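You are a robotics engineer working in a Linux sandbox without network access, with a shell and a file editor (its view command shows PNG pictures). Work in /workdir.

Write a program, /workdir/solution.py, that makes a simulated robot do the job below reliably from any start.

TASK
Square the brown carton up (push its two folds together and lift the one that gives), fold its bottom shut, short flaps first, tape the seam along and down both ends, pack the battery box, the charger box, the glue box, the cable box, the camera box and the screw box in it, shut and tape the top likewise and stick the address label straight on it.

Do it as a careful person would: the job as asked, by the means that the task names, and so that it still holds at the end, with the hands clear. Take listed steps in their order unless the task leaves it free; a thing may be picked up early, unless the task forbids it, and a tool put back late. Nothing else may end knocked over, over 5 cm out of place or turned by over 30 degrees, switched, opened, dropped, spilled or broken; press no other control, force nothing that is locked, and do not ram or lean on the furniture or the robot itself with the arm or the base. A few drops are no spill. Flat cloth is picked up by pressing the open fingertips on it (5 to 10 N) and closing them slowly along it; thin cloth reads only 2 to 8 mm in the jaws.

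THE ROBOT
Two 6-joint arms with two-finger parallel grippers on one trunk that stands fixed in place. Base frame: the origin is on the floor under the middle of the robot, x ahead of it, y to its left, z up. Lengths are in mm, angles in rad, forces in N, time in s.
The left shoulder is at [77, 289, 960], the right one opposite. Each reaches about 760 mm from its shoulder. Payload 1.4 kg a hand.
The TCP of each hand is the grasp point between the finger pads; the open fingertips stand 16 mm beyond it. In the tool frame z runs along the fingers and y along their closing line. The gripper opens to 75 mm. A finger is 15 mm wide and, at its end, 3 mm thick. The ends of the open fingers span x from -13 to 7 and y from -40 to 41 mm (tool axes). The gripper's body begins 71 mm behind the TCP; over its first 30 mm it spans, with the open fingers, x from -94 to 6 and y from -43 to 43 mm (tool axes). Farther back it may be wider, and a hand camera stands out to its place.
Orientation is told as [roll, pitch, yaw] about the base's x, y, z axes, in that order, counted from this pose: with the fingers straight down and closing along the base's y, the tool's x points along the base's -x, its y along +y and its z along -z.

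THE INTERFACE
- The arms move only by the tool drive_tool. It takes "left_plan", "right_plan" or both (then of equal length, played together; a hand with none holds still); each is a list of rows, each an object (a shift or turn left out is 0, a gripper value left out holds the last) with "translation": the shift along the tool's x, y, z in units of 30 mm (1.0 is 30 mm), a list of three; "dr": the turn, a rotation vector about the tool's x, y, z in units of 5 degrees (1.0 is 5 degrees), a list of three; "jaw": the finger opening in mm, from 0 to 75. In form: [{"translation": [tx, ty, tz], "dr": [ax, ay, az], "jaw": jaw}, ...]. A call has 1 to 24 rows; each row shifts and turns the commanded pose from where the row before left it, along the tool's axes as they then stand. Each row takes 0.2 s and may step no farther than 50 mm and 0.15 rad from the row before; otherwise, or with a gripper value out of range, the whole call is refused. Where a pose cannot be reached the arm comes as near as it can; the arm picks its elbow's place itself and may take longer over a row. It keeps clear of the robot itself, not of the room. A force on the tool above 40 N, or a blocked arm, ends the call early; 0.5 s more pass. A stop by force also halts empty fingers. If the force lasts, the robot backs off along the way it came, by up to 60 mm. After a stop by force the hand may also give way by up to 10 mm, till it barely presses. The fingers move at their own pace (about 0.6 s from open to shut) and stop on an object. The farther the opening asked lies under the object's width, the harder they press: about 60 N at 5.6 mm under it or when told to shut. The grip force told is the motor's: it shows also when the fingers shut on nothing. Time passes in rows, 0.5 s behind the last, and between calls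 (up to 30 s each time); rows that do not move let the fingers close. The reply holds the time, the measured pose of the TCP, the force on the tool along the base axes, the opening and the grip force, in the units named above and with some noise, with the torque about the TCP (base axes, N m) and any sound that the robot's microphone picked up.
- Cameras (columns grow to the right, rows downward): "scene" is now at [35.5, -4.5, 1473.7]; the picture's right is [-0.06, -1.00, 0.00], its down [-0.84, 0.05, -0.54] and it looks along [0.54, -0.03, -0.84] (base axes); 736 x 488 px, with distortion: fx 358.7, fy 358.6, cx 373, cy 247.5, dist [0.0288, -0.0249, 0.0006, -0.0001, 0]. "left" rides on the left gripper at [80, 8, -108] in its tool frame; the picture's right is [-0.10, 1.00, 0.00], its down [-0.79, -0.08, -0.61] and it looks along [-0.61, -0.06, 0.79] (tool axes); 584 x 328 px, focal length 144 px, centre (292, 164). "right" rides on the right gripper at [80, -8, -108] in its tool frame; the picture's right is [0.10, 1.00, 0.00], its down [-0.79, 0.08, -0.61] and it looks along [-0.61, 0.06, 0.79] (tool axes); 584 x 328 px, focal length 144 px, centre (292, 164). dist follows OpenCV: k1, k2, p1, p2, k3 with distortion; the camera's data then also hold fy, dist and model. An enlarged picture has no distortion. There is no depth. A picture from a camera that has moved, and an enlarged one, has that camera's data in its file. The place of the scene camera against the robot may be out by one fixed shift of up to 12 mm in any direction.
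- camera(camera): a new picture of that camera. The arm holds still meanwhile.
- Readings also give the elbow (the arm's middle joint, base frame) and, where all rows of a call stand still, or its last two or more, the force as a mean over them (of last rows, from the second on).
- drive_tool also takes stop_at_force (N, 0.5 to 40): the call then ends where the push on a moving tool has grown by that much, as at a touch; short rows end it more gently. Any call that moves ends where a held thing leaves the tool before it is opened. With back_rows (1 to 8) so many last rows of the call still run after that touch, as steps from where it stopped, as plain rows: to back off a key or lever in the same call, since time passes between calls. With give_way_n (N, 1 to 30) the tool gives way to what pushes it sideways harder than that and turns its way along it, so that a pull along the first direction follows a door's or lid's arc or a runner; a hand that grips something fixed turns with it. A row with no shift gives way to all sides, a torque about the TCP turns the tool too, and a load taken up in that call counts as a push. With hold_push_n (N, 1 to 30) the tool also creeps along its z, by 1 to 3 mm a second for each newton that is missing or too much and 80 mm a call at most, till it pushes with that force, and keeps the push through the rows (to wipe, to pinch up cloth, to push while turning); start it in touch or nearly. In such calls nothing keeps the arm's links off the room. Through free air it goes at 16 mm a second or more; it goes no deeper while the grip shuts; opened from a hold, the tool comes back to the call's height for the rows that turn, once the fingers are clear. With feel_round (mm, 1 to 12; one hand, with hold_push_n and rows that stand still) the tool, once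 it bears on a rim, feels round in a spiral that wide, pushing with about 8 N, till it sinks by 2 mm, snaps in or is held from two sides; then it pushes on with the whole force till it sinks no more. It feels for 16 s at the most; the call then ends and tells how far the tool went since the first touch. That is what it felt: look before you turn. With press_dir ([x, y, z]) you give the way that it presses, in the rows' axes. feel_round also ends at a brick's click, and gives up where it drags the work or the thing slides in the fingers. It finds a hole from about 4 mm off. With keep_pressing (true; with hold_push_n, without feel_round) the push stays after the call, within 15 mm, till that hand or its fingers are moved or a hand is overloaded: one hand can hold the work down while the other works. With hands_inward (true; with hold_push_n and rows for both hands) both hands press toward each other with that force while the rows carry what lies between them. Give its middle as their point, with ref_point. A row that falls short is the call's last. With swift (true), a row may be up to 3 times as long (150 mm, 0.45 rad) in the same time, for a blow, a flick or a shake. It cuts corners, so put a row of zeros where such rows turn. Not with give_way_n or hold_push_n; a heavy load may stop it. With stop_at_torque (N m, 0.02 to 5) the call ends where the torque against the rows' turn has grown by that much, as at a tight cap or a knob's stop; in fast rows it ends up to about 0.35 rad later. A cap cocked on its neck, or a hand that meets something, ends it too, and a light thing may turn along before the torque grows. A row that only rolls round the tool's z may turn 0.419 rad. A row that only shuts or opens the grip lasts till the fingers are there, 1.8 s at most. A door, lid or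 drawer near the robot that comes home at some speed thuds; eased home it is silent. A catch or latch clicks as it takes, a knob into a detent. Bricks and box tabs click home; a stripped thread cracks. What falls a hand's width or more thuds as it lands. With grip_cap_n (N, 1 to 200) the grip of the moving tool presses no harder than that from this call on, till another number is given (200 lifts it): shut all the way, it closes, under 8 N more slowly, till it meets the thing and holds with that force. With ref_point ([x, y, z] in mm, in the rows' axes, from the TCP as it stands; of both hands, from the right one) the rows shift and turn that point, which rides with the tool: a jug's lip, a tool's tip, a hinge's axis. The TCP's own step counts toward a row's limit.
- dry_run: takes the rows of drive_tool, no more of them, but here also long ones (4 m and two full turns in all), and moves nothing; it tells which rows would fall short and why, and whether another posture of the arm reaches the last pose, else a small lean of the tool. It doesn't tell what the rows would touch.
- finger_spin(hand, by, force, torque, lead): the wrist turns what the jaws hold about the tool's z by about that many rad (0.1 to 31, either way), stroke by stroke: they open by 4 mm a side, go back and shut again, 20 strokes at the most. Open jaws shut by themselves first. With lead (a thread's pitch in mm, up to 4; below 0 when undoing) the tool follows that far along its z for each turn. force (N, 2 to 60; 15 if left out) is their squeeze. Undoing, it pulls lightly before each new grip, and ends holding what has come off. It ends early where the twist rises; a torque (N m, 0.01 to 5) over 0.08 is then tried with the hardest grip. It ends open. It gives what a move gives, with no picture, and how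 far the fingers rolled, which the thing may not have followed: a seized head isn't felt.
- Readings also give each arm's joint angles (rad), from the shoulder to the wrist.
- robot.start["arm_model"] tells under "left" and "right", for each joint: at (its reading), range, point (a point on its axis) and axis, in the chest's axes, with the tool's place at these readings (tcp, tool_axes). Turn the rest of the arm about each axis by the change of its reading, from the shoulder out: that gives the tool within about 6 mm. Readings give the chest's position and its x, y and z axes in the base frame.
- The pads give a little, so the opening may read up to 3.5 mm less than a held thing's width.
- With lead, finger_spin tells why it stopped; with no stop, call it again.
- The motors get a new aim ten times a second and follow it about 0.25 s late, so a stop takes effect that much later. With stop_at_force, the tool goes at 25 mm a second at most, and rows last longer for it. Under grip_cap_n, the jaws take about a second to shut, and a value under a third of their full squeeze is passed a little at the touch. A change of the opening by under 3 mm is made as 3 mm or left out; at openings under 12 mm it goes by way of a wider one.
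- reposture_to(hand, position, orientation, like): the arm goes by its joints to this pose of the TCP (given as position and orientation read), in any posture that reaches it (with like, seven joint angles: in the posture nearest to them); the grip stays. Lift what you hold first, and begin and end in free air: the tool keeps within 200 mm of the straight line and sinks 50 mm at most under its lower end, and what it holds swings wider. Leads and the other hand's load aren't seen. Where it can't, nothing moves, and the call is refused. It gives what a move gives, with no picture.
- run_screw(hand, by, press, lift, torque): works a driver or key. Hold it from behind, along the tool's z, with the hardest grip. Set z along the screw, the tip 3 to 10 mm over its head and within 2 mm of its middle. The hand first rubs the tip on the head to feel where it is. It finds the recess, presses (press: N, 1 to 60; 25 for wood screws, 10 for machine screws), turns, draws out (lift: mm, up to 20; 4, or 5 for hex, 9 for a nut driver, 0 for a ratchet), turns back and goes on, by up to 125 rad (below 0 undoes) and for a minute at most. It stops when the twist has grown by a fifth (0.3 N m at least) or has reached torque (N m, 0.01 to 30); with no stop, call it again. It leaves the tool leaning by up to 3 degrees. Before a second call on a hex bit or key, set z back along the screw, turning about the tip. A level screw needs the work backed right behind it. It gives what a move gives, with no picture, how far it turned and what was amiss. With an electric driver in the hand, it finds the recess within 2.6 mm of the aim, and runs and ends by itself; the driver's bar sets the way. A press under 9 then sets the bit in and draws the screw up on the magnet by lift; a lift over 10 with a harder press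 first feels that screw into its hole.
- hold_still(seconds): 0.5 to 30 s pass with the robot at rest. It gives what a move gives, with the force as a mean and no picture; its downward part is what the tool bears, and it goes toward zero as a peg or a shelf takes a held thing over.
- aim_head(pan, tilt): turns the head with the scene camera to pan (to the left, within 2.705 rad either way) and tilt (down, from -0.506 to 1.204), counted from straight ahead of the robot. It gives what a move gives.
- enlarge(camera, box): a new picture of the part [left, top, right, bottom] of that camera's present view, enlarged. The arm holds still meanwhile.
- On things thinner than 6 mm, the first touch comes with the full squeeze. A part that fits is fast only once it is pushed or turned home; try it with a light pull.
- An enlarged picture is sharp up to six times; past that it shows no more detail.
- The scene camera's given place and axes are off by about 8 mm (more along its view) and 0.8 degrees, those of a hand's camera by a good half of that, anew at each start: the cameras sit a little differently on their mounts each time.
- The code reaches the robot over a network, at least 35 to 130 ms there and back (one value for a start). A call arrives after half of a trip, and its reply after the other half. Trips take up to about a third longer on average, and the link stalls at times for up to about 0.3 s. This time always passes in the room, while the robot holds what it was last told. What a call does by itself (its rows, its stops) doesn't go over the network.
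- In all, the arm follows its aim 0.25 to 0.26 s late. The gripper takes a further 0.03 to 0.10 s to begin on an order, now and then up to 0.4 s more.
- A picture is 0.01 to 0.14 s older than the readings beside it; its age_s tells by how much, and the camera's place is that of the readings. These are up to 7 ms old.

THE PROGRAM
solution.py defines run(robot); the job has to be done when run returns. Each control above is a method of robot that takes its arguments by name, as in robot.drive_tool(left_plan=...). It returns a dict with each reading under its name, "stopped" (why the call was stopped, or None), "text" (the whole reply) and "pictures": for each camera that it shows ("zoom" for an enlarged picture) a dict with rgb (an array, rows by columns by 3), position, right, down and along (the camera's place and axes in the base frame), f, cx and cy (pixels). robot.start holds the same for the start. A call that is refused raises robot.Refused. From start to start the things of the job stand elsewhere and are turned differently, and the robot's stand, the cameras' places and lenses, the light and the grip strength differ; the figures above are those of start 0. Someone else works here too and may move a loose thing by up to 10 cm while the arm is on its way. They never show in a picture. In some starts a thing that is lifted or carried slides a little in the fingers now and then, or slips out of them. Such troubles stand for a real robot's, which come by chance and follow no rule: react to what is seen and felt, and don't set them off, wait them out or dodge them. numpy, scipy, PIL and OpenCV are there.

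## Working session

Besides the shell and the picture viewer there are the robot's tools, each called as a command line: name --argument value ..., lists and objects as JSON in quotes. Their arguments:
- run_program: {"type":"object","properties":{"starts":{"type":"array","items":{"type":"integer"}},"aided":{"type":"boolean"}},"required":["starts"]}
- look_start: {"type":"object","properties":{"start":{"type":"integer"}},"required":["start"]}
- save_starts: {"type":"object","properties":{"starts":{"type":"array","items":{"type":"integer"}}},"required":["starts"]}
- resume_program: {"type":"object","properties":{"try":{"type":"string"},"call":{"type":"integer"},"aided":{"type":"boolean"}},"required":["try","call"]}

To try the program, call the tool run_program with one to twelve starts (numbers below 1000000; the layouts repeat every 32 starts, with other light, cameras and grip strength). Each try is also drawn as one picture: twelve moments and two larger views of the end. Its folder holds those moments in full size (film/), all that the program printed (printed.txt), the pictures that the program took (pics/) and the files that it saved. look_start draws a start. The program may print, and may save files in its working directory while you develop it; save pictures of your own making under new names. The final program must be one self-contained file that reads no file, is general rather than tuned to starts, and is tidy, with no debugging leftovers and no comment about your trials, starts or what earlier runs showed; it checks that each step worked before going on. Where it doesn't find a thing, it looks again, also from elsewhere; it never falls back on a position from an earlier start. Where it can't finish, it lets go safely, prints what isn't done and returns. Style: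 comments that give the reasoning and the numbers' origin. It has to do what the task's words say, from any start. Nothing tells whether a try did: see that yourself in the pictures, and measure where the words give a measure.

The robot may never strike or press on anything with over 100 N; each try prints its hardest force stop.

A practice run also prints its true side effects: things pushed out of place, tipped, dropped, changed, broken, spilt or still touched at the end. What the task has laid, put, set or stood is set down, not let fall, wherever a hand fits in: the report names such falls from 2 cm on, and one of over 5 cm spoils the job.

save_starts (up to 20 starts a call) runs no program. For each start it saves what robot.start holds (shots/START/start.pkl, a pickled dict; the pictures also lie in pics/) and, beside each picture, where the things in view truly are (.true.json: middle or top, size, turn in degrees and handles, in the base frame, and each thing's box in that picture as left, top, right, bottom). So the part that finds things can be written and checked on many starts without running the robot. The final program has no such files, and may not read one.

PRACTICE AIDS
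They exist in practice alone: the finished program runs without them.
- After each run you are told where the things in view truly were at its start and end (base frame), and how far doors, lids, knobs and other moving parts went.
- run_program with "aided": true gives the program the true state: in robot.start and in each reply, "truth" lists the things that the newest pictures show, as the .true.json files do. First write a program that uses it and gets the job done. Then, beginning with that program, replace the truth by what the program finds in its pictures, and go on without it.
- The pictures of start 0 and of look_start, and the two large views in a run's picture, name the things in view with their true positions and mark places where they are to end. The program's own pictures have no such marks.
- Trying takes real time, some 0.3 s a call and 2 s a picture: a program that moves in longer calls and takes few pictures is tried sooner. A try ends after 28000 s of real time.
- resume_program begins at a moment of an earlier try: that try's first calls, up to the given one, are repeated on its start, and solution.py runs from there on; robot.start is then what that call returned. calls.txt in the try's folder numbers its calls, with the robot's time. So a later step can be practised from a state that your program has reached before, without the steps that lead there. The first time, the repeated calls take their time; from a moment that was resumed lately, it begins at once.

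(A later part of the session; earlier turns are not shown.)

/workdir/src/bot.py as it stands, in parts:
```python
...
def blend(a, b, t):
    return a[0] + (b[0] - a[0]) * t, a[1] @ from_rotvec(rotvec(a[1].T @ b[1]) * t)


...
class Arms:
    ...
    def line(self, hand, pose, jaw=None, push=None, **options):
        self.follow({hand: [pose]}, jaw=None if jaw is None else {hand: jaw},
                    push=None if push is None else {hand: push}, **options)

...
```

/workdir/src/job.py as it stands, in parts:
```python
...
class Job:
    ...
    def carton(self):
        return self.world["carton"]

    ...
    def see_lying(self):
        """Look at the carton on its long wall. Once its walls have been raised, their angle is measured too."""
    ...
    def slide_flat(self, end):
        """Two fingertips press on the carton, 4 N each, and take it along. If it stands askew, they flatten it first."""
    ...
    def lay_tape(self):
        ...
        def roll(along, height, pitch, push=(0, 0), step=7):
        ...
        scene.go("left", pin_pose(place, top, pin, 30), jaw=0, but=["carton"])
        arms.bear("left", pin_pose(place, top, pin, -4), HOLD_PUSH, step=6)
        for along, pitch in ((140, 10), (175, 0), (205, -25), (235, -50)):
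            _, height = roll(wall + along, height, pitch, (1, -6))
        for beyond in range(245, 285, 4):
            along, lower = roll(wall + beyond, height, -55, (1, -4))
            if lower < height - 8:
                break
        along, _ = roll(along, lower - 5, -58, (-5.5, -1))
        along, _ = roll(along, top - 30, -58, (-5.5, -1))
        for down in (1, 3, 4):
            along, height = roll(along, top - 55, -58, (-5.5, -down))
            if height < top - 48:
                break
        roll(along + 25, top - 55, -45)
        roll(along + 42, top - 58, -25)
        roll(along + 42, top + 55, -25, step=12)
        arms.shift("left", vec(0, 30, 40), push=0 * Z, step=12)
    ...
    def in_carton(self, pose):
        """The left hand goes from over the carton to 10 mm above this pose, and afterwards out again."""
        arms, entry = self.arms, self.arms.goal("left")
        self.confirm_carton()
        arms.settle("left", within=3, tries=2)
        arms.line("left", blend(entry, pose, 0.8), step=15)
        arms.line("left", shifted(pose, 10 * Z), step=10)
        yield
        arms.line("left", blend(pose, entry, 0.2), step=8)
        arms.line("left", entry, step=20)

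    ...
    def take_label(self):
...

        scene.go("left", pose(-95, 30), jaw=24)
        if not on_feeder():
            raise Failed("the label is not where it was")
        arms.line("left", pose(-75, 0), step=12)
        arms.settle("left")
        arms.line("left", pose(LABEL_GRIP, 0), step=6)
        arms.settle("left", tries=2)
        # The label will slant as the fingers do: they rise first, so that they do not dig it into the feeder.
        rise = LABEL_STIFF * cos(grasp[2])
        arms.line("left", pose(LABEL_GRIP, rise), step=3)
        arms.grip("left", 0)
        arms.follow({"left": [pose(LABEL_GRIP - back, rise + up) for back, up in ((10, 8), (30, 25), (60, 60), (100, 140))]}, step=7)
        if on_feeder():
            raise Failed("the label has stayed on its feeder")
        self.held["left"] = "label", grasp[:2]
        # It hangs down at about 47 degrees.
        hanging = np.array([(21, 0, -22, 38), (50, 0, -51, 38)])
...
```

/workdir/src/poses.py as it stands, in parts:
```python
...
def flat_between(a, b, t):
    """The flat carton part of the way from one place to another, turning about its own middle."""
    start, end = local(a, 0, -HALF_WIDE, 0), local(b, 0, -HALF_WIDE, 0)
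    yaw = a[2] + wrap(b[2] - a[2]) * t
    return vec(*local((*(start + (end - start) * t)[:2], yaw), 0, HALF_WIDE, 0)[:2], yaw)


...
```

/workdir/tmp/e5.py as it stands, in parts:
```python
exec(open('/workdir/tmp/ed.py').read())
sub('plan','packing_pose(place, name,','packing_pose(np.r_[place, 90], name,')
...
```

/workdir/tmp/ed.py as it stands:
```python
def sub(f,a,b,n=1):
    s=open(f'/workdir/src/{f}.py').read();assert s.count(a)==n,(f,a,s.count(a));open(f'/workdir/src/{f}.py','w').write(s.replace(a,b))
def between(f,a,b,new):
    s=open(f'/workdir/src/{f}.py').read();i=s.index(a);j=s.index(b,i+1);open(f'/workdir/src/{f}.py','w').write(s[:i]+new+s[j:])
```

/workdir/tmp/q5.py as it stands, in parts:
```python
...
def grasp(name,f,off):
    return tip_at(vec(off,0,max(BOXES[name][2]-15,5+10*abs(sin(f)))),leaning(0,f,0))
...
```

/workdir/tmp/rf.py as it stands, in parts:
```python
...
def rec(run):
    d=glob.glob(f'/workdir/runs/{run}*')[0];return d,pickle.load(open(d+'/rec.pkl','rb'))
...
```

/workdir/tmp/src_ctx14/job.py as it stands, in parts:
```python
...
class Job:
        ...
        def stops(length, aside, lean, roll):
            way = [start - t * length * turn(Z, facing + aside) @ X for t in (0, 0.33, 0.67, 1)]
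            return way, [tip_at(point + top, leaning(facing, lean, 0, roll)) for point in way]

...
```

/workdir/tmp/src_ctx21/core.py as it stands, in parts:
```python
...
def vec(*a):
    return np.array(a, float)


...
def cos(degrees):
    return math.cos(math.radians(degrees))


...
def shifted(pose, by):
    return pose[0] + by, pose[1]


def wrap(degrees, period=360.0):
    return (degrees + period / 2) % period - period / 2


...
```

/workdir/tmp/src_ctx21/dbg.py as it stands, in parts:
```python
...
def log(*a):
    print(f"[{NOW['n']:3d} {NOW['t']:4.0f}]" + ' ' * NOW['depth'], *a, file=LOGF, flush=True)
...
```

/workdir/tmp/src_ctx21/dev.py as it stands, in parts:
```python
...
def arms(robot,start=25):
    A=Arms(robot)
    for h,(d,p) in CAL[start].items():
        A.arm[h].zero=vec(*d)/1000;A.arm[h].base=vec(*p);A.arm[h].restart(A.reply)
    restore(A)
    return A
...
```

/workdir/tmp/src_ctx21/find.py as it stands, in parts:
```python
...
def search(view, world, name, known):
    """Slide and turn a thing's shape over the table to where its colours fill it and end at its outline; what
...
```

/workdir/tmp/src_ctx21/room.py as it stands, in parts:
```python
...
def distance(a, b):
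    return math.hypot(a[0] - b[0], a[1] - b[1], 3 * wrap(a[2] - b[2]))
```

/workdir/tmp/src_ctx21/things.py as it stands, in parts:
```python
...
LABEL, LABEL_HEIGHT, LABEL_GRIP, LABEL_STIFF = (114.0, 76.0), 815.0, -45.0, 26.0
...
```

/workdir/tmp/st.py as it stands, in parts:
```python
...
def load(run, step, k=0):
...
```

```bash
cd /workdir && cat > tmp/e1.py <<'E'
exec(open('/workdir/tmp/ed.py').read())
sub('job','''        # The label will slant as the fingers do: they rise first, so that they do not dig it into the feeder.
        rise = LABEL_STIFF * cos(grasp[2])''','''        # The label will slant as the fingers do: they rise first, amply, so that they do not dig it into the feeder.
        rise = LABEL_STIFF * cos(grasp[2]) + 5''')
E
python3 tmp/e1.py; n=$(grep -n '===== pack the glue' runs/123_start1050/log.txt | cut -d: -f1) && sed -n "$n,\$p" runs/123_start1050/log.txt | head -52 | cut -c1-150; grep PLAN runs/123_start1050/log.txt; sed -n '/^LANES/,/^def label_pose/p' src/poses.py
```

```text
[452  810] ===== pack the glue box
[452  810] > pack glue
[453  816]  m24 l:[236 533 984] lag[-85  10   0] P[0 0 0] w0 
[454  817]  m4 l:[148 543 980] lag[ 4 -1  4] P[0 0 0] w0 
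[455  817]  FIT carton 0.99 [455] [371.7 -77.2  -0.5  87.6  90.   90.   90.   90.   -0.9  -1.9  -0.1   1.4   3. ] | true 
[455  817]  > take glue
[456  822]   m23 l:[453 351 803] lag[3 1 3] P[0 0 0] w54 
[457  822]   FIT glue 1.00 [457] [457.2 372.  -91.2] | true None
[458  823]   m2 l:[453 353 776] lag[3 1 3] P[0 0 0] w54 
[459  824]   m1 l:[453 353 776] lag[4 1 3] P[0 0 0] w54 
[460  825]   m1 l:[456 354 777] lag[0 0 2] P[0 0 0] w54 
[461  826]   m1 l:[458 354 779] lag[-1  0  0] P[0 0 0] w54 
[462  827]   m4 l:[460 354 752] lag[-3  0 -1] P[0 0 0] w54 
[463  829]   m1 l:[460 354 752] lag[-3  0 -1] P[0 0 0] w29 
[464  830]   m1 l:[460 354 752] lag[-3  0 -1] P[0 0 0] w29 
[465  831]   m5 l:[458 354 806] lag[-1  0  0] P[0 0 0] w29 
[466  837]  m24 l:[ 373  -27 1010] lag[ -1 -63 -39] P[0 0 0] w29 
[467  839]  m6 l:[368 -90 966] lag[4 1 5] P[0 0 0] w29 
[468  839]  FIT carton 0.98 [468] [371.6 -77.1  -0.5  87.6  90.   90.   90.   90.   -0.9  -1.9  -0.1   1.4   3. ] | true 
[469  840]  m1 l:[369 -92 969] lag[3 2 2] P[0 0 0] w29 
[470  840]  m1 l:[372 -88 968] lag[-1 -1  4] P[0 0 0] w29 
[471  843]  m12 l:[332 -96 801] lag[-2  1  3] P[0 0 0] w29 
[472  845]  m4 l:[323 -96 778] lag[-4  0 -6] P[0 0 0] w29 
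[475  847]  m3 l:[319 -96 779] lag[0 0 0] P[0 0 0] w28 
[475  847]  EXC pack Failed('a move was cut short (stopped in row 3 (left hand): the force on the tool passed its limit at 40 N (the readings are from
[475  847] > back_off
[476  848]  m3 l:[319 -96 779] lag[0 0 0] P[0 0 0] w28 r:[ 151 -540  986] lag[0 0 0] P[0 0 0] w0 
[477  852]  m17 l:[370 -89 967] lag[1 0 5] P[0 0 0] w28 
[478  854]  m4 r:[ 153 -542 1024] lag[-2  2  2] P[0 0 0] w0 
[478  854] > pack glue
[479  859]  m24 l:[432 369 982] lag[-281  174    2] P[0 0 0] w28 
[480  864]  m23 l:[151 544 982] lag[ 0 -1  2] P[0 0 0] w28 
[481  865]  m2 r:[ 153 -542  984] lag[-1  0  0] P[0 0 0] w0 
[482  865]  FIT carton 0.98 [482] [371.5 -77.1  -0.5  87.6  90.   90.   90.   90.   -0.9  -1.9  -0.1   1.4   3. ] | true 
[483  871]  m24 l:[441 351 981] lag[ -69 -441  -10] P[0 0 0] w28 
[484  876]  m23 l:[371 -90 966] lag[1 1 6] P[0 0 0] w28 
[485  876]  FIT carton 0.99 [485] [371.6 -77.   -0.5  87.6  90.   90.   90.   90.   -0.9  -1.9  -0.1   1.4   3. ] | true 
[486  877]  m1 l:[371 -90 966] lag[0 0 5] P[0 0 0] w28 
[487  878]  m1 l:[372 -89 970] lag[-1 -1  2] P[0 0 0] w28 
[488  881]  m12 l:[332 -94 807] lag[-2 -1 -3] P[0 0 0] w28 
[489  882]  m4 l:[324 -93 783] lag[ -5  -2 -11] P[0 0 0] w28 
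[490  883]  m3 l:[322 -97 778] lag[ -2   1 -18] P[0 0 0] w29 
[491  884]  m1 l:[319 -94 769] lag[ 0 -1 -9] P[0 0 0] w42 
[492  886]  m6 l:[331 -94 805] lag[-2  0 -1] P[0 0 0] w42 
[493  889]  m9 l:[371 -88 977] lag[ 0 -1 -6] P[0 0 0] w42 
[494  889] ===== pack the cable box
[494  889] > pack cable
[495  895]  m24 l:[239 530 985] lag[-87  12  -1] P[0 0 0] w0 
[496  896]  m4 l:[150 541 983] lag[2 1 1] P[0 0 0] w0 
[497  896]  FIT carton 0.98 [497] [371.6 -77.2  -0.5  87.6  90.   90.   90.   90.   -0.9  -1.8  -0.1   1.4   3. ] | true 
[497  896]  > take cable
[498  901]   m22 l:[245 355 804] lag[-1  0  0] P[0 0 0] w68 
[ 48   85] PLAN [400. -95.   0.] [ 410. -115.   41.] [370. -80.   0.] [ 455. -180.   -8.] table [ 192. -901.  812.  434.] board [ 682.5 -254.5   -0.4]
LANES = {"battery": (-3, (), 0), "charger": (54, (), 22), "glue": (-55, (), -14),
         "cable": (-3, ("battery",), 0), "camera": (50, ("charger",), 18), "screw": (-3, ("battery", "cable"), 0)}


def berth(carton, name):
    """A box's state in the carton, midway between its ends even where the walls are a little out of square."""
    ahead, under, _ = LANES[name]
    middle = local(carton, ahead, -(HALF_WIDE + ahead) * cos(carton[WALLS]), 0)
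    return vec(*middle[:2], carton[2] + 90, TABLE + 2 * CARD + sum(BOXES[other][2] for other in under))


def leeway(name, underside):
    """How far a box may lie off the carton's middle and still leave 5 mm to the edges of the short flaps."""
    below_crease = TOP[3] - 4 - underside - BOXES[name][2]
    return HALF_LONG - math.sqrt(max(FLAP ** 2 - below_crease ** 2, 0)) - BOXES[name][0] / 2 - 5


def packing_pose(carton, name, grasp):
    """The left hand lengthwise in the carton, camera to the left: only so does it fit in."""
    (x, y, _, underside), lean = berth(carton, name), LANES[name][2]
    K = turn(Z, carton[2]) @ turn(Y, -lean) @ turn(Z, 90 if grasp[1][0, 0] > 0 else -90)
    return compose((vec(x, y, underside + BOXES[name][1] / 2 * abs(sin(lean))), K), grasp)


def entry_pose(place, lean):
    """A held box just over the open top flaps."""
    return tip_at(local(place, 0, -12, MIDDLE[3] + HALF_HIGH + FLAP + 42), leaning(place[2], lean * 2 / 3, -lean, 90))


def label_pose(place, along, height, roll, skew, lean=55):
```

```bash
cd /workdir && cat > tmp/packstat2.py <<'E'
import glob,re,numpy as np,collections
R=collections.defaultdict(list)
for d in sorted(glob.glob('/workdir/runs/11[29]*')+glob.glob('/workdir/runs/12*')):
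    try: L=open(d+'/log.txt').read().split('\n')
    except: continue
    for i,l in enumerate(L):
        m=re.search(r'===== pack the (\w+)',l)
        if m:
            seg=[]
            for x in L[i+1:]:
                if '=====' in x: break
                seg.append(x)
            for k,x in enumerate(seg):
                if re.search(r'\]  m3 l:[^r]*$',x) and k+1<len(seg) and ' m1 l' in seg[k+1]:
                    lag=np.array(re.findall(r'lag\[([^\]]*)\]',x)[0].split(),int); R[m.group(1)].append((*lag,d[-4:])); break
for n,v in R.items():
    a=np.array([x[:3] for x in v]); print(n,len(v),'x',np.percentile(a[:,0],[0,50,100]),'z',np.percentile(a[:,2],[0,10,50,90,100]),[(int(x[0]),int(x[2]),x[3]) for x in v if x[2]<-9])
E
python3 tmp/packstat2.py; for r in 123_start1059 123_start1057 121_start1039; do n=$(grep -n '===== square' runs/$r/log.txt | cut -d: -f1); echo $r; grep PLAN runs/$r/log.txt | cut -c1-90; sed -n "$n,\$p" runs/$r/log.txt | sed '/===== turn its/q' | grep '>\|EXC\|FIT carton' | cut -c1-105 | head -34; done
```

```text
battery 31 x [-5.  1.  5.] z [-7. -6. -4. -2.  1.] []
charger 31 x [-4.  0.  6.] z [-7. -6. -3. -1.  2.] []
glue 31 x [-7. -1.  6.] z [-25. -21.  -7.  -3.  -1.] [(-1, -13, '1025'), (-7, -25, '1026'), (-5, -19, '1037'), (-3, -10, '1044'), (-5, -21, '1047'), (3, -10, '1043'), (-3, -10, '1049'), (-2, -18, '1050'), (-1, -22, '1051'), (-4, -11, '1052'), (-3, -11, '1054'), (1, -12, '1056'), (-6, -22, '1058')]
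cable 32 x [-3.   0.5  6. ] z [-10.   -7.   -3.   -1.1   0. ] [(0, -10, '1024')]
camera 31 x [-4.  1.  5.] z [-20.  -6.  -1.   2.   2.] [(-1, -20, '1044')]
screw 31 x [-4. -1.  4.] z [-24.  -5.  -4.   0.   1.] [(-4, -24, '1047')]
123_start1059
[ 48   84] PLAN [385. -35.   0.] [440. -95.  44.] [385. -35.   0.] [ 470. -240.   -8.] tab
[144  222] FIT carton 1.00 [144] [ 396.4 -230.3   -8.9    2.     0.     0.     0.     0.     0.     0.   
[144  222] > keep_room
[145  222] > slide_flat [ 470. -240.   -8.]
[159  257] FIT carton 1.00 [159] [ 465.4 -241.5   -7.2    2.     0.     0.     0.     0.     0.     0.   
[159  257] > square_once
[159  257]  > hold_ledge
[162  266]   FIT carton 0.89 [162] [ 466.9 -243.7   -6.9    2.     0.     0.     0.     0.     0.     0. 
[183  297]  FIT carton 0.03 [183] [ 474.6 -238.9   -8.    20.3    0.     0.     0.     0.     0.     0.  
[184  301]  EXC square_once Failed('the right fold did not give')
[184  301] > back_off
[191  317] FIT carton 0.24 [191] [ 482.3 -241.1   -5.7    2.     0.     0.     0.     0.     0.     0.   
[191  317] FIT carton 0.05 [191] [ 481.3 -248.6   -5.4   54.9    0.     0.     0.     0.     0.     0.   
[191  317] FIT carton 0.85 [191] [ 484.6 -200.9   -5.2    2.1    0.     0.     0.     0.     0.     0.   
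[191  317] FIT carton 0.25 [191] [ 482.3 -241.1   -5.7    2.     0.     0.     0.     0.     0.     0.   
[191  317] > keep_room
[192  317] > slide_flat [ 470. -240.   -8.]
[206  352] FIT carton 1.00 [206] [ 469.8 -235.3   -6.7    1.8    0.     0.     0.     0.     0.     0.   
[206  352] > square_once
[206  352]  > hold_ledge
[209  361]   FIT carton 0.94 [209] [ 472.6 -238.    -6.2    1.8    0.     0.     0.     0.     0.     0. 
[232  393]  FIT carton 0.96 [232] [ 480.2 -227.8   -5.4   35.7    0.     0.     0.     0.     0.     0.  
[246  442] FIT carton 0.52 [246] [ 487.3 -216.6   -2.1   89.7    0.     0.     0.     0.     0.     0.   
[246  442] FIT carton 0.37 [246] [ 487.4 -215.6   -2.    66.8    0.     0.     0.     0.     0.     0.   
[246  442] FIT carton 0.37 [246] [ 487.5 -211.9   -2.1   20.9    0.     0.     0.     0.     0.     0.   
[246  442] FIT carton 0.34 [246] [ 487.6 -210.3   -2.2    6.3    0.     0.     0.     0.     0.     0.   
[248  443] FIT carton 0.94 [248] [ 487.2 -216.3   -2.3   92.6    0.     0.     0.     0.     0.     0.   
[248  443] FIT carton 0.94 [248] [ 487.2 -216.2   -2.3   92.5    0.     0.     0.     0.     0.     0.   
[248  443] FIT carton 0.94 [248] [ 487.2 -216.3   -2.3   92.5    0.     0.     0.     0.     0.     0.   
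[248  443] FIT carton 0.85 [248] [ 487.3 -215.8   -1.9   92.2    0.     0.     0.     0.     0.     0.   
[248  443] FIT carton 0.93 [248] [ 487.3 -215.8   -2.4   92.4    0.     0.     0.     0.     0.     0.   
[248  443] FIT carton 0.93 [248] [ 487.3 -215.8   -2.4   92.4    0.     0.     0.     0.     0.     0.   
[248  443] FIT carton 0.93 [248] [ 487.3 -215.8   -2.4   92.4    0.     0.     0.     0.     0.     0.   
[248  443] FIT carton 0.93 [248] [ 487.3 -215.8   -2.4   92.4    0.     0.     0.     0.     0.     0.   
[249  443] FIT carton 0.97 [249] [ 487.1 -216.7   -2.2   92.9    0.     0.     0.     0.     0.     0.   
123_start1057
[ 48   83] PLAN [415. -35.   0.] [ 440. -105.   44.] [415. -35.   0.] [ 515. -140.    0.] 
[141  207] FIT carton 1.00 [141] [ 489.6 -140.    28.7    2.     0.     0.     0.     0.     0.     0.   
[141  207] > keep_room
[142  207] > slide_flat [ 515. -140.   -0.]
[156  240] FIT carton 0.97 [156] [ 515.2 -141.5    3.3    2.     0.     0.     0.     0.     0.     0.   
[156  240] > square_once
[156  240]  > hold_ledge
[159  248]   FIT carton 0.90 [159] [ 519.3 -144.3    3.6    2.     0.     0.     0.     0.     0.     0. 
[171  262]  EXC square_once Failed('the right hand cannot reach [ 502. -462.  783.]')
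[171  262] > back_off
[177  273] FIT carton 0.98 [177] [ 523.7 -144.7    3.     2.     0.     0.     0.     0.     0.     0.   
[177  273] > keep_room
[178  273] > slide_flat [ 515. -140.    0.]
[192  304] FIT carton 0.96 [192] [ 515.  -140.3    0.3    2.     0.     0.     0.     0.     0.     0.   
[192  304] > square_once
[192  304]  > hold_ledge
[195  313]   FIT carton 0.74 [195] [ 512.9 -141.1    0.2    2.     0.     0.     0.     0.     0.     0. 
[218  344]  FIT carton 0.98 [218] [ 520.8 -132.1    2.8   37.7    0.     0.     0.     0.     0.     0.  
[232  391] FIT carton 0.77 [232] [ 522.5 -122.2    3.6   90.9    0.     0.     0.     0.     0.     0.   
[232  391] FIT carton 0.24 [232] [ 544.  -121.5    5.6   60.8    0.     0.     0.     0.     0.     0.   
[232  391] FIT carton 0.31 [232] [ 523.9 -118.1    4.5   17.8    0.     0.     0.     0.     0.     0.   
[232  391] FIT carton 0.33 [232] [ 519.7 -118.     4.6    4.5    0.     0.     0.     0.     0.     0.   
[234  392] FIT carton 0.96 [234] [ 522.8 -121.9    3.6   90.6    0.     0.     0.     0.     0.     0.   
[234  392] FIT carton 0.96 [234] [ 522.8 -121.7    3.6   90.6    0.     0.     0.     0.     0.     0.   
[234  392] FIT carton 0.96 [234] [ 522.9 -122.1    3.5   90.8    0.     0.     0.     0.     0.     0.   
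[234  392] FIT carton 0.96 [234] [ 522.8 -121.9    3.6   90.6    0.     0.     0.     0.     0.     0.   
[234  392] FIT carton 0.96 [234] [ 522.8 -121.9    3.7   90.7    0.     0.     0.     0.     0.     0.   
[234  392] FIT carton 0.94 [234] [ 522.8 -121.4    3.5   90.4    0.     0.     0.     0.     0.     0.   
[234  392] FIT carton 0.95 [234] [ 522.8 -121.5    3.5   90.4    0.     0.     0.     0.     0.     0.   
[234  392] FIT carton 0.95 [234] [ 522.8 -121.5    3.5   90.4    0.     0.     0.     0.     0.     0.   
[234  392] FIT carton 0.95 [234] [ 522.8 -121.5    3.5   90.4    0.     0.     0.     0.     0.     0.   
[234  392] FIT carton 0.95 [234] [ 522.8 -121.5    3.5   90.4    0.     0.     0.     0.     0.     0.   
[234  392] FIT carton 0.84 [234] [ 524.9 -142.8    3.5   97.8    0.     0.     0.     0.     0.     0.   
[234  392] FIT carton 0.84 [234] [ 524.9 -142.8    3.5   97.8    0.     0.     0.     0.     0.     0.   
[234  392] FIT carton 0.84 [234] [ 524.9 -142.8    3.5   97.8    0.     0.     0.     0.     0.     0.   
121_start1039
[ 48   84] PLAN [415. -20.   0.] [440. -95.  44.] [415. -20.   0.] [ 515. -220.   -8.] tab
[166  260] FIT carton 0.98 [166] [ 493.2 -234.4   13.9    2.     0.     0.     0.     0.     0.     0.   
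[166  260] > keep_room
[167  260] > slide_flat [ 515. -220.   -8.]
[181  294] FIT carton 0.96 [181] [ 517.5 -232.5   -4.7    2.     0.     0.     0.     0.     0.     0.   
[181  294] > slide_flat [ 515. -220.   -8.]
[195  326] FIT carton 0.98 [195] [ 518.3 -230.9   -6.8    2.     0.     0.     0.     0.     0.     0.   
[195  326] > square_once
[195  326]  > hold_ledge
[198  335]   FIT carton 0.70 [198] [ 523.1 -238.3   -6.     2.     0.     0.     0.     0.     0.     0. 
[211  350]  EXC square_once Failed('the right hand cannot reach [ 453. -548.  783.]')
[211  350] > back_off
[217  362] FIT carton 0.98 [217] [ 527.9 -235.7   -7.5    2.     0.     0.     0.     0.     0.     0.   
[217  362] > keep_room
[218  362] > slide_flat [ 515. -220.   -8.]
[232  394] FIT carton 0.97 [232] [ 527.2 -234.3   -8.8    2.     0.     0.     0.     0.     0.     0.   
[232  394] > slide_flat [ 515. -220.   -8.]
[246  426] FIT carton 0.96 [246] [ 527.6 -233.7  -10.     2.     0.     0.     0.     0.     0.     0.   
[246  426] > slide_flat [ 515. -220.   -8.]
[260  458] FIT carton 0.95 [260] [ 527.3 -232.8  -10.2    2.     0.     0.     0.     0.     0.     0.   
[260  458] > slide_flat [ 515. -220.   -8.]
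[274  490] FIT carton 0.96 [274] [ 527.6 -232.4  -10.7    2.     0.     0.     0.     0.     0.     0.   
[274  490] > slide_flat [ 515. -220.   -8.]
[288  521] FIT carton 0.89 [288] [ 528.2 -232.3  -11.3    2.     0.     0.     0.     0.     0.     0.   
[288  521] > slide_flat [ 515. -220.   -8.]
[302  553] FIT carton 0.94 [302] [ 527.3 -231.   -11.3    2.     0.     0.     0.     0.     0.     0.   
[302  553] > slide_flat [ 515. -220.   -8.]
[316  585] FIT carton 0.96 [316] [ 527.5 -230.3  -11.4    2.     0.     0.     0.     0.     0.     0.   
[316  585] > slide_flat [ 515. -220.   -8.]
[330  617] FIT carton 0.96 [330] [ 526.8 -229.5  -11.2    2.     0.     0.     0.     0.     0.     0.   
[330  617] > back_off
[334  619] FIT carton 0.96 [334] [ 526.7 -229.5  -11.2    2.     0.     0.     0.     0.     0.     0.   
[334  619] > keep_room
[335  619] > slide_flat [ 515. -220.   -8.]
[349  651] FIT carton 0.96 [349] [ 528.2 -229.9  -11.7    2.     0.     0.     0.     0.     0.     0.   
```

```bash
cd /workdir && sed -n '/    def see_lying/,/    def carry/p' src/job.py; sed -n '1,/^def poke_pose/p' src/poses.py | sed -n '1,42p'
```

```text
    def see_lying(self):
        """Look at the carton on its long wall. Once its walls have been raised, their angle is measured too."""
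        self.scene.rest()
        if self.carton[WALLS] != FLAT:
            self.check_carton(*(self.supposing(WALLS, walls) for walls in (55, 20, 5)))
        elif not self.scene.locate("carton", [self.scene.look_closer("carton")], play=40):
            self.scene.find("carton")
            self.scene.turn_right_way_round(self.scene.look_closer("carton"))

    def slide_flat(self, end):
        """Two fingertips press on the carton, 4 N each, and take it along. If it stands askew, they flatten it first."""
        arms, start, walls = self.arms, self.carton[:3], self.carton[WALLS]
        across, blocks = turn(Z, -(start[2] + wrap(end[2] - start[2]) / 2)) @ Y, self.scene.blocks("carton")

        def poses(hand, option):
            spot = vec(0, -HALF_WIDE, TABLE + 2 * CARD) + SIDE[hand] * option[0] * across
            way = [local(flat_between(start, end, t), *spot) for t in np.linspace(0, 1, 5)]
            facing = heading(way[2] - SHOULDER[hand])
            return [tip_at(point, leaning(facing, option[1], 0, 60 * SIDE[hand])) for point in way]

        def rating(hand, option):
            return min(self.scene.room(hand, pose, blocks, (0, 0, -4)) for pose in poses(hand, option)[::2])

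        def above(hand, angle, height):
            """Over the upper layer's spot while the walls have this angle."""
            return shifted(ways[hand][0], turn(Z, start[2]) @ vec(0, 1 - cos(angle), sin(angle)) * 2 * HALF_WIDE + height * Z)

        spreads = (150, 110) if abs(across[1]) > 0.8 and walls < 10 else (110,)
        ways = both(lambda hand: poses(hand, best_of(itertools.product(spreads, (15, 30, 45, 0, 55)), functools.partial(rating, hand))[0]))
        for hand in HANDS:
            self.scene.go(hand, above(hand, walls, 30), jaw=0)
        arms.follow(both(lambda hand: [above(hand, angle, 12) for angle in (*np.arange(walls, FLAT, -10), 0)]), step=12)
        arms.together(lambda hand: ways[hand][0], lambda hand: -4 * Z, step=4)
        slip = both(lambda hand: (arms.spot(hand) - arms.spot(hand, ways[hand][0])) * (1, 1, 0))
        arms.follow(both(lambda hand: [shifted(pose, slip[hand]) for pose in ways[hand][1:]]), step=8)
        for _ in range(2):
            # Friction holds the soft arms back: they go on by what they lack.
            lack = both(lambda hand: (arms.spot(hand, ways[hand][-1]) + slip[hand] - arms.spot(hand)) * (1, 1, 0))
            arms.together(lambda hand: shifted(arms.goal(hand), 0.8 * lack[hand]), step=6)
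        arms.together(lambda hand: shifted(arms.goal(hand), -arms.lag(hand) * (1, 1, 0)))
        # Walls that have been up before spring back to about 7 degrees.
        self.expect([0, 1, 2, WALLS], (*end, min(walls, 7)))
        arms.together(lambda hand: shifted(arms.goal(hand), (29 + 3 * self.carton[WALLS]) * Z), lambda hand: 0 * Z, step=9)

    def lay_ready(self):
        """Drag the flat carton to the squaring place, 30 degrees at most at a time."""
        stops = self.plan.drag_route(self.carton[:3]) if distance(self.carton, self.plan.squaring) > 12 else []
        for stop in stops:
            for _ in range(8):
                if distance(self.carton, stop) < (12 if stop is stops[-1] else 25):
                    break
                self.slide_flat(flat_between(self.carton, stop, 30 / max(30, abs(wrap(stop[2] - self.carton[2])))))
                self.see_lying()
            else:
                raise Failed("the flat carton does not follow the fingers")

    # ---- squaring up

    def hold_ledge(self):
        """The lower layer's flap juts 4 mm beyond the upper one's, with a gap between them: the left fingertip feels
        for the table, goes into that gap and holds the lower layer down."""
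        arms, scene = self.arms, self.scene
        arms.arm["left"].point = TIP_CORNER
        scene.go("left", ledge_pose(self.carton, -150, TABLE + 30), jaw=0, but=["carton"] if self.carton[WALLS] < 10 else ())
        if not scene.locate("carton", [scene.look("left")], (4, 4, 1), play=10):
            self.confirm_carton()
        place = self.carton[:3]
        arms.line("left", ledge_pose(place, -150, TABLE + 10), step=10)
        arms.settle("left")
        arms.line("left", ledge_pose(place, -150, TABLE - 5), step=2)
        table = arms.spot("left")[2]
        # Right in against the upper layer before it presses, or it slips off the ledge; the carton yields by 4 mm.
        # A raised upper layer is no such stop, and would catch on a hand that had gone in as far.
        depth, yielded = (-125, 4) if self.carton[WALLS] < 4.5 else (-132, 0)
        for ahead in (-146, depth - yielded):
            arms.line("left", ledge_pose(place, ahead, table + 6), step=4)
            arms.settle("left", within=1, tries=3)
        arms.line("left", ledge_pose(place, depth, table + 1), step=2)
        arms.line("left", arms.goal("left"), push=turn(Z, place[2]) @ LEDGE_PUSH, rows=4)
        self.expect(slice(2), local(place, yielded, 0, 0)[:2])

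    def raise_wall(self, place, angles, table, force=1.5):
        push = turn(Z, place[2]) @ vec(0, sin(angles[-1] + 30), cos(angles[-1])) * force
        self.arms.follow({"right": [lifting_pose(place, angle, table) for angle in angles]}, push={"right": push}, step=6)

    def square_once(self):
        arms, scene, table = self.arms, self.scene, TABLE + 2.5
        self.hold_ledge()
        place, walls, K = self.carton[:3], self.carton[WALLS], turn(Z, self.carton[2])
        if walls < 25:
            beside = shifted(lifting_pose(place, 0), -K @ Y * 17)
            scene.go("right", shifted(beside, 30 * Z), jaw=0, but=["carton"])
            arms.line("right", shifted(beside, 10 * Z), step=10)
            arms.settle("right", within=2, tries=2)
            arms.line("right", shifted(beside, -3 * Z), push=-3 * Z, step=4)
            table = arms.spot("right")[2]
            # Slowly, or the fingertip sticks on the table and then jumps at the card.
            arms.line("right", tip_at(local(place, -35, -286, table), beside[1]), push=K @ vec(0, 4, -3), step=1.5)
            self.raise_wall(place, (3, 6, 10), table, 3)
            self.raise_wall(place, (15, 20, 30, 40), table)
            self.expect(WALLS, 38)
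            if not scene.locate("carton", [scene.look_closer("carton")], (8, 8, 3, 10)) or self.carton[WALLS] < 20:
                self.raise_wall(place, (30, 20, 10, 3), table, 0)
                self.expect(WALLS, FLAT + 1)
                raise Failed("the right fold did not give")
            walls = 40
        else:
            walls = max(walls - 25, 20)
            scene.go("right", shifted(lifting_pose(place, walls), -K @ Y * 40), jaw=0, but=["carton"])
        for angles in np.split(np.linspace(walls, 90, 6), 2):
            self.raise_wall(place, angles, table)
            # The creases alone hold the finger back by 20 mm at most.
            if np.linalg.norm(arms.lag("right")) > 35:
                self.raise_wall(place, np.linspace(angles[-1], 20, 4), table, 0)
                raise Failed("the walls are caught")
        # The creases spring back by a third, and less the longer they are held: so the walls go as far as they can.
        self.raise_wall(place, (105, 120, 135, 148), table)
        arms.hold(8)
        self.raise_wall(place, (135, 120, 105, 90, 75, 60), table, 0)
        arms.shift("right", K @ vec(0, -50, 20))
        arms.line("left", arms.goal("left"), push=0 * Z, rows=3)
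        arms.shift("left", K @ vec(-20, 0, 35), step=10)
        self.expect(WALLS, 88)

    def square_up(self):
        for tries in itertools.count():
            self.see_lying()
            if self.carton[WALLS] > 85:
                break
            if tries == 4:
                raise Failed("the walls spring back")
            self.keep_room()
            if self.carton[WALLS] < 25 or distance(self.carton, self.plan.squaring) > 50:
                self.lay_ready()
            self.square_once()
            self.arms.arm["left"].point = TIP
        self.plan.keep_out = self.plan.keep_out_when_square

    # ---- moving the carton

    def carry(self, way_from):


# ---------------------------------------------------------------- the hands' poses at the carton

def ledge_pose(place, ahead, height):
    """The left fingertip's corner at the near edge of the flat carton, leant so far that the rising flap misses
    it; leant more to the right where the carton is hard to reach, but not so far that the camera meets the flap."""
    return tip_at(local(place, ahead, -16, height), leaning(place[2], 34, -np.clip(25 - (place[1] + 150) / 4, 25, 35), 90), TIP_CORNER)


def lifting_pose(place, angle, table=TABLE + 2.5):
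    """The right fingers as a wedge under the right fold; as that rises they move to the face of its wall. Far to
    the right, the hand begins turned more toward the robot, so that the arm need not stretch."""
    R = leaning(place[2] - 12 - np.clip(-(place[1] + 240) / 4, 0, 10) * max(1 - angle / 90, 0), 10, 40)
    at_fold = local(place, -35, -HALF_LONG - 172 * cos(angle), table + 2 + 172 * sin(angle)) + R[:, 2] * min(4 + angle, 25)
    on_wall = local(place, -20, -HALF_LONG - 150 * cos(angle) - 8 * sin(angle), table + 2 + 150 * sin(angle) - 8 * cos(angle))
    return tip_at(at_fold + (on_wall - at_fold) * np.clip((angle - 60) / 30, 0, 1), R)


def poke_pose(hand, stop, lean, off=0.0):
```

```bash
cd /workdir && awk -F'[][ ]+' '$2>=246 && $2<=260' runs/121_start1039/log.txt | cut -c1-150; awk -F'[][ ]+' '$2>=163 && $2<=171' runs/123_start1057/log.txt | cut -c1-130 | tail -9;  awk -F'[][ ]+' '$2>=163 && $2<=184' runs/123_start1059/log.txt | cut -c1-130
```

```text
[246  426] FIT carton 0.96 [246] [ 527.6 -233.7  -10.     2.     0.     0.     0.     0.     0.     0.     0.     0.     0. ] | true 
[246  426] > slide_flat [ 515. -220.   -8.]
[247  432]  m24 l:[606 233 847] lag[ -91 -401  -64] P[0 0 0] w0 
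[248  435]  m12 l:[ 517 -170  781] lag[-2  3  2] P[0 0 0] w0 
[249  438]  m15 r:[ 509 -467  782] lag[1 0 1] P[0 0 0] w0 
[250  439]  m2 l:[ 519 -170  761] lag[-3  2 -2] P[0 0 0] w0 r:[ 508 -467  759] lag[2 0 0] P[0 0 0] w0 
[251  441]  m3 l:[ 515 -170  752] lag[ 0  2 -5] P[ 0  0 -4] w0 r:[ 506 -466  752] lag[ 5 -2 -5] P[ 0  0 -4] w0 
[252  442]  m4 l:[ 508 -161  754] lag[-7  5 -7] P[ 0  0 -4] w0 r:[ 505 -465  752] lag[-4 12 -5] P[ 0  0 -4] w0 
[253  443]  m2 l:[ 502 -156  754] lag[-8  4 -7] P[ 0  0 -4] w0 r:[ 503 -458  753] lag[-5 15 -6] P[ 0  0 -4] w0 
[254  444]  m1 l:[ 501 -155  754] lag[-8  3 -7] P[ 0  0 -4] w0 r:[ 501 -454  752] lag[-4 15 -5] P[ 0  0 -4] w0 
[255  444]  m1 l:[ 505 -154  752] lag[-3 -1 -5] P[ 0  0 -4] w0 r:[ 500 -456  752] lag[ 1  2 -5] P[ 0  0 -4] w0 
[256  446]  m4 l:[ 502 -152  775] lag[-1 -3  7] P[0 0 0] w0 r:[ 499 -455  783] lag[ 2  1 -1] P[0 0 0] w0 
[257  451] m24 l:[391 525 916] lag[-240   18   68] P[0 0 0] w0 
[258  454] m11 l:[154 542 981] lag[-3  1  3] P[0 0 0] w0 
[259  458] m15 r:[ 149 -541  987] lag[ 2 -1 -3] P[0 0 0] w0 
[260  458] FIT carton 0.95 [260] [ 527.3 -232.8  -10.2    2.     0.     0.     0.     0.     0.     0.     0.     0.     0. ] | true 
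[260  458] > slide_flat [ 515. -220.   -8.]
[165  255]   m1 l:[ 376 -168  747] lag[-1 -2  1] P[0 0 0] w0 
[166  257]   m5 l:[ 390 -167  746] lag[ 2 -1  2] P[0 0 0] w0 
[167  257]   m1 l:[ 391 -167  746] lag[ 0 -1  2] P[0 0 0] w0 
[168  258]   m1 l:[ 391 -170  750] lag[ 1  2 -1] P[0 0 0] w0 
[169  259]   m1 l:[ 393 -168  749] lag[-1  0  0] P[0 0 0] w0 
[170  260]   m4 l:[ 396 -170  747] lag[-1  2 -3] P[0 0 0] w0 
[171  262]   m4 l:[ 394 -169  742] lag[2 1 1] P[  2   0 -10] w0 LEAD79/0.08 
[171  262]  EXC square_once Failed('the right hand cannot reach [ 502. -462.  783.]')
[171  262] > back_off
[163  268]   m3 l:[ 311 -240  747] lag[ 5 -1  3] P[0 0 0] w0 
[164  269]   m1 l:[ 313 -243  750] lag[3 1 0] P[0 0 0] w0 
[165  269]   m1 l:[ 317 -242  751] lag[-1  0 -1] P[0 0 0] w0 
[166  272]   m8 l:[ 319 -244  741] lag[-3  3 -6] P[0 0 0] w0 
[167  273]   m4 l:[ 322 -243  746] lag[-2  0  1] P[0 0 0] w0 
[168  274]   m1 l:[ 320 -242  747] lag[ 0  0 -1] P[0 0 0] w0 
[169  275]   m5 l:[ 335 -246  751] lag[ 2  1 -4] P[0 0 0] w0 
[170  276]   m1 l:[ 338 -248  752] lag[-1  4 -5] P[0 0 0] w0 
[171  277]   m1 l:[ 338 -248  750] lag[-1  4 -3] P[0 0 0] w0 
[172  278]   m1 l:[ 338 -248  750] lag[-1  4 -3] P[0 0 0] w0 
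[173  279]   m4 l:[ 341 -251  751] lag[ 0  6 -9] P[0 0 0] w0 
[174  281]   m4 l:[ 340 -250  747] lag[ 1  5 -5] P[  2   0 -10] w0 LEAD97/0.14 
[175  283]  m10 r:[ 400 -543  770] lag[ 0 -1  1] P[0 0 0] w0 
[176  284]  m2 r:[ 400 -543  749] lag[ 1 -1  2] P[0 0 0] w0 
[177  285]  m1 r:[ 398 -543  749] lag[ 3 -2  3] P[0 0 0] w0 
[178  286]  m1 r:[ 401 -545  752] lag[-1  1 -1] P[0 0 0] w0 
[179  288]  m4 r:[ 403 -548  741] lag[-3  4 -3] P[ 0  0 -3] w0 
[180  291]  m14 r:[ 406 -532  742] lag[-4  8 -1] P[ 0  4 -3] w0 
[181  293]  m6 r:[ 414 -529  761] lag[-7 10  1] P[0 2 3] w0 
[182  297]  m16 r:[ 417 -471  842] lag[-3 -5 -7] P[0 1 1] w0 
[183  297]  FIT carton 0.03 [183] [ 474.6 -238.9   -8.    20.3    0.     0.     0.     0.     0.     0.     0.     0.     0. ] | t
[184  301]  m18 r:[ 405 -524  749] lag[-1 -2 -2] P[0 0 0] w0 
[184  301]  EXC square_once Failed('the right fold did not give')
[184  301] > back_off
```

```bash
cd /workdir && cat > tmp/e1.py <<'E'
exec(open('/workdir/tmp/ed.py').read())
sub('job','''        for stop in stops:
            for _ in range(8):
                if distance(self.carton, stop) < (12 if stop is stops[-1] else 25):
                    break
                self.slide_flat(flat_between(self.carton, stop, 30 / max(30, abs(wrap(stop[2] - self.carton[2])))))
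                self.see_lying()
''','''        for stop in stops:
            beyond = np.zeros(3)
            for _ in range(8):
                if distance(self.carton, stop) < (12 if stop is stops[-1] else 25):
                    break
                aim = flat_between(self.carton, stop, 30 / max(30, abs(wrap(stop[2] - self.carton[2]))))
                self.slide_flat(aim + beyond)
                self.see_lying()
                # The arms bend more than their readings tell: the next drag allows for most of what this one fell short.
                short = aim - self.carton[:3]
                beyond = np.clip(0.7 * (beyond + vec(*short[:2], wrap(short[2]))), (-12, -12, -3), (12, 12, 3))
''')
sub('poses','"glue": (-55, (), -14)','"glue": (-61, (), -22)')
sub('job','''        arms.line("left", blend(entry, pose, 0.8), step=15)
''','''        arms.line("left", shifted(pose, 38 * Z), step=15)
''')
E
python3 tmp/e1.py; for r in 123_start1053:'tape the bottom' 121_start1043:'tape the top'; do d=${r%%:*}; n=$(grep -n "===== ${r#*:}" runs/$d/log.txt | cut -d: -f1); echo $d; sed -n "$n,\$p" runs/$d/log.txt | sed -n '/> lay_tape/,/EXC/p' | sed '/EXC/q' | grep -v 'FIT carton\|FIT gun' | sed 's/w22//; s/lag//' | cut -c1-100 | head -50; done; sed -n '/def sees_tape/,/def sees_inside/p' src/scene.py
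```

```text
123_start1053
[253  493]  > lay_tape
[254  499]   m24 r:[ 605 -591  934] [ 45 280 145] P[0 0 0]  
[255  504]   m23 r:[ 651 -310 1075] [-1 -1  4] P[0 0 0]  
[255  504]   > shut_long_flaps [ 426.6 -103.4   44.3]
[256  510]    m24 l:[461  57 997] [ -66 -128    9] P[0 0 0] w74 
[257  511]    m4 l:[ 398  -71 1004] [-3  0  2] P[0 0 0] w74 
[259  512]    m1 l:[ 397  -73 1003] [-2  2  3] P[0 0 0] w74 
[260  513]    m1 l:[ 393  -70 1004] [ 3 -1  2] P[0 0 0] w74 
[261  514]    m4 l:[392 -71 975] [3 0 0] P[0 0 0] w68 
[262  516]    m2 l:[391 -69 960] [ 5 -2  3] P[ 0  0 -5] w58 
[263  517]    m3 l:[389 -67 939] [ 6 -4 10] P[ 0  0 -9] w48 
[264  518]    m3 l:[387 -66 925] [ 8 -5  6] P[  0   0 -18] w42 
[265  519]    m2 l:[388 -67 925] [ 7 -5  0] P[  0   0 -18] w42 
[266  520]    m2 l:[388 -67 925] [ 7 -4  0] P[  0   0 -18] w42 
[267  521]   m4 r:[ 627 -289 1040] [2 0 4] P[0 0 0]  
[267  521]   > see_gun_in_hand
[269  521]    FIT slip 0.66 [268, 269] [-0.6 -0.9 -2.8 -2.  -3.7  0.7] | true None
[270  523]   m2 r:[ 524 -215  872] [3 0 3] P[0 0 0]  
[271  523]   m1 r:[ 524 -215  871] [3 0 4] P[0 0 0]  
[272  524]   m1 r:[ 525 -215  873] [1 0 2] P[0 0 0]  
[273  525]   m1 r:[ 528 -216  874] [-1  1  1] P[0 0 0]  
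[274  526]   m4 r:[ 519 -203  879] [ 0  1 -4] P[-4  4  0]   rip
[275  528]   m5 r:[ 521 -200  908] [ 0 -1  1] P[-4  4  0]   rip
[276  529]   m2 r:[ 522 -202  921] [-1  1 -1] P[-1  1  0]  
[277  530]   m1 r:[ 518 -197  931] [ 3 -4 -6] P[-1  1  0]  
[278  531]   m1 r:[ 508 -189  934] [ 13 -11  -4] P[-1  1  0]  
[279  532]   m3 r:[ 504 -186  932] [ 6 -1  8] P[ 0  1 -6]  
[280  534]   m9 r:[ 482 -155  931] [-1 -1  1] P[-1  1 -6]   rip, rip
[281  536]   m7 r:[ 449 -123  932] [-1 -1 -1] P[-1  1 -6]   rip
[282  538]   m4 l:[393 -72 961] [2 0 4] P[0 0 0] w42 
[283  540]   m9 l:[455 -36 959] [-2  0  1] P[0 0 0] w0 
[284  542]   m6 l:[450 -32 925] [ 3 -4  1] P[  0   0 -18] w0 LEAD81/0.21 
[285  543]   m2 l:[450 -32 925] [ 3 -3  0] P[  0   0 -18] w0 LEAD82/0.21 
[286  544]   m2 l:[450 -32 925] [ 3 -3  0] P[  0   0 -18] w0 LEAD82/0.21 
[287  546]   m10 r:[ 420 -100  932] [ 3 -1  0] P[-1  1 -6]   rip, rip
[288  549]   m10 r:[396 -73 931] [ 3 -1  0] P[-1  1 -6]   rip, rip
[289  553]   m17 r:[375 -50 932] [ 3 -3  0] P[-1  1 -6]   rip
[290  557]   m17 r:[354 -25 932] [ 3 -7  0] P[-1  1 -6]   rip, rip
[291  558]   m4 r:[341 -10 921] [  9 -16  11] P[-1  1 -4]  
[292  560]   m5 r:[343 -35 933] [ -7  20 -17] P[ 4 -4 -1]  
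[293  562]   m4 r:[367 -71 932] [-13  47 -32] P[ 4 -4 -1]  
[294  564]   m8 r:[413 -93 930] [-22  45 -55] P[ 4 -4 -1]   snap, rip
[295  566]   m7 r:[ 446 -122  930] [-22  41 -55] P[ 4 -4 -3]   rip, rip
[296  568]   m7 r:[ 478 -151  929] [-23  38 -54] P[ 4 -4 -4]   rip
[297  570]   m9 r:[ 495 -122  931] [-29  -5 -56] P[0 0 0]  
[298  572]   m8 r:[ 480 -118  932] [-38 -10 -60] P[0 0 0]  
[299  575]   m10 r:[ 437 -131  988] [-1 -2 -3] P[0 0 0]  
[300  577]   m5 l:[453  -6 963] [0 0 2] P[0 0 0] w0 
[301  582]  m22 l:[148 541 983] [3 1 1] P[0 0 0] w0 
[301  582]  > put right [ 380.7 -722.9    4.6]
121_start1043
[580 1011]  > lay_tape
[581 1017]   m24 r:[ 620 -464  887] [ 24 149 107] P[0 0 0]  
[582 1022]   m22 r:[ 644 -313  993] [ 0 -3  1] P[0 0 0]  
[582 1022]   > shut_long_flaps [ 423.7 -106.1   43.2]
[583 1028]    m24 l:[457  52 929] [ -64 -125   -7] P[0 0 0] w75 
[584 1029]    m4 l:[397 -74 921] [-4  1  1] P[0 0 0] w75 
[586 1030]    m1 l:[398 -78 923] [-5  5 -1] P[0 0 0] w75 
[587 1030]    m1 l:[392 -72 921] [ 1 -1  2] P[0 0 0] w75 
[588 1032]    m4 l:[389 -69 891] [ 4 -4  0] P[0 0 0] w68 
[589 1033]    m2 l:[386 -68 876] [ 6 -6  3] P[ 0  0 -5] w58 
[590 1034]    m3 l:[384 -66 856] [ 9 -8  9] P[ 0  0 -9] w48 
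[591 1035]    m3 l:[383 -65 843] [10 -8  4] P[  0   0 -18] w41 
[592 1036]    m2 l:[382 -66 842] [11 -7  1] P[  0   0 -18] w41 LEAD79/0.10 
[593 1037]    m2 l:[383 -65 842] [10 -8  0] P[  0   0 -18] w41 LEAD80/0.10 
[594 1038]   m4 r:[ 624 -290  956] [ 0 -3  3] P[0 0 0]  
[594 1038]   > see_gun_in_hand
[596 1038]    FIT slip 0.80 [595, 596] [-2.  -0.6 -2.2 -0.2 -1.2  0.4] | true None
[597 1040]   m3 r:[ 518 -219  787] [ 1 -3  4] P[0 0 0]  
[598 1041]   m1 r:[ 519 -220  792] [ 1 -2 -1] P[0 0 0]  
[599 1041]   m1 r:[ 520 -222  793] [-1  0 -2] P[0 0 0]  
[600 1043]   m4 r:[ 513 -211  795] [-1  3 -3] P[-4  4  0]   rip
[601 1044]   m5 r:[ 517 -207  822] [ 0 -1  3] P[-4  4  0]   rip
[602 1045]   m2 r:[ 518 -207  836] [-2  0  1] P[-1  1  0]  
[603 1046]   m1 r:[ 514 -204  843] [ 2 -3 -2] P[-1  1  0]  
[604 1047]   m1 r:[ 505 -197  849] [12 -9 -3] P[-1  1  0]  
[605 1048]   m3 r:[ 495 -187  847] [11 -6  9] P[ 0  1 -6]   rip
[606 1050]   m9 r:[ 468 -152  847] [10 -9  1] P[-1  1 -6]   rip
[607 1052]   m7 r:[ 436 -123  846] [11 -5  0] P[-1  1 -6]   rip
[608 1054]   m4 l:[386 -68 878] [ 7 -5  4] P[0 0 0] w42 
[609 1056]   m9 l:[455 -37 878] [-3 -2 -2] P[0 0 0] w0 
[610 1058]   m6 l:[450 -32 842] [ 2 -7  0] P[  0   0 -18] w0 LEAD83/0.17 
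[611 1059]   m2 l:[450 -32 842] [ 2 -7  0] P[  0   0 -18] w0 LEAD83/0.17 
[612 1060]   m2 l:[450 -32 842] [ 2 -7  0] P[  0   0 -18] w0 LEAD83/0.17 
[613 1062]   m10 r:[416 -95 847] [ 8 -6 -1] P[-1  1 -6]   rip
[614 1065]   m10 r:[390 -69 847] [ 9 -8  0] P[-1  1 -6]   rip, rip
[615 1069]   m17 r:[375 -45 849] [  3 -11  -1] P[-1  1 -6]   rip, rip
[616 1073]   m17 r:[355 -26 851] [ 0 -9 -2] P[-1  1 -6]   rip
[617 1074]   m4 r:[333 -19 830] [ 14 -11  21] P[-1  1 -4]  
[618 1076]   m6 r:[337 -22 820] [0 7 5] P[ 4 -4 -1]   rip
[619 1077]   m2 r:[341 -19 814] [1 3 3] P[ 4 -4 -1]  
[620 1079]   m4 r:[341 -19 788] [2 2 4] P[ 4 -4 -1]   rip, snap, rip
[621 1080]   m5 r:[328   1 790] [-1  0  2] P[0 0 0]  
[622 1082]   m8 r:[315  14 789] [-2 -2 -1] P[0 0 0]  
[623 1085]   m10 r:[314  14 900] [-2 -3  1] P[0 0 0]   snap
[624 1086]   m5 l:[452  -9 885] [-1  0 -3] P[0 0 0] w0 
[625 1091]  m22 l:[152 537 987] [-1  5 -3] P[0 0 0] w0 
[625 1091]  > put right [ 480.6 -542.8   20.3]
[626 1098]   m24 r:[310 -54 889] [ 321 -485  -65] P[0 0 0]  
[627 1103]   m24 r:[ 490 -133  945] [ 142 -407 -121] P[0 0 0]  
[628 1109]   m24 r:[ 624 -530  863] [  7 -10 -39] P[0 0 0]  
    def sees_tape(self, top):
        """Whether the card is redder in the middle than beside it, all along the seam and down both end walls. The
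        tape's ratio of red to green is 8 to 23 % above the card's, except where it glints: there it is brighter."""
        place, from_head = self.world["carton"], self.look_closer("carton")
        self.go("right", peering_pose(place, top))
        from_hand = self.look("right")
        self.rest("right")

        def colour(view, stations, *asides):
            points = np.array([[local(place, aside, *station) for aside in asides] for station in stations])
            return lookup(np.log(view.rgb + 1), view.pixels(points, self.world)).mean(1)

        def taped(view, stations, glint=math.inf):
            red, green, _ = (colour(view, stations, -11, -7, 7, 11) - colour(view, stations, -60, -45, 45, 60)).T
            return np.all((red - green > 0.04) | (red > glint))

        near, far = ([(end * (HALF_LONG + CARD), top - down) for down in (18, 32)] for end in (1, -1))
        return taped(from_head, [(along, top) for along in range(-100, 101, 25)], 0.12) and taped(from_head, near) and taped(from_hand, far)
```

```bash
cd /workdir && cat > tmp/e1.py <<'E'
exec(open('/workdir/tmp/ed.py').read())
sub('job','''        along, _ = roll(along, lower - 5, -58, (-5.5, -1))
''','''        if lower > height - 15:
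            # It is still on the edge, and would climb back.
            along, lower = roll(along, height - 9, -55, (0, -4))
        along, _ = roll(along, lower - 5, -58, (-5.5, -1))
''')
E
python3 tmp/e1.py; python3 - <<'E'
import pickle
R=pickle.load(open('/workdir/runs/121_start1043/rec.pkl','rb')); print([(n,v['name']) for n,v in R['views'].items() if 628<n<650])
E
grep -n 'EXC' runs/121_start1043/log.txt | cut -c1-100; cat tmp/sv5.py
```

```text
[(635, 'right'), (637, 'scene'), (638, 'scene'), (640, 'right'), (645, 'scene'), (647, 'right')]
786:[641 1129]  EXC tape Failed('the tape does not run along the seam and down both ends')
exec(open('/workdir/tmp/rf.py').read().split("if __name__")[0])
ims=[]
for a in sys.argv[1:]:
    run,ns=a.split(':'); d,R=rec(run)
    for n in ns.split(','):
        k=min(R['views'],key=lambda k:abs(k-int(n))); im=np.ascontiguousarray(view_of(d,R,k).rgb[:,:,::-1].astype(np.uint8)); cv2.putText(im,str(k),(5,20),0,0.7,(0,255,255),2); ims.append(im)
tile(ims,2 if len(ims)<5 else 3,640 if len(ims)<5 else 500)
```

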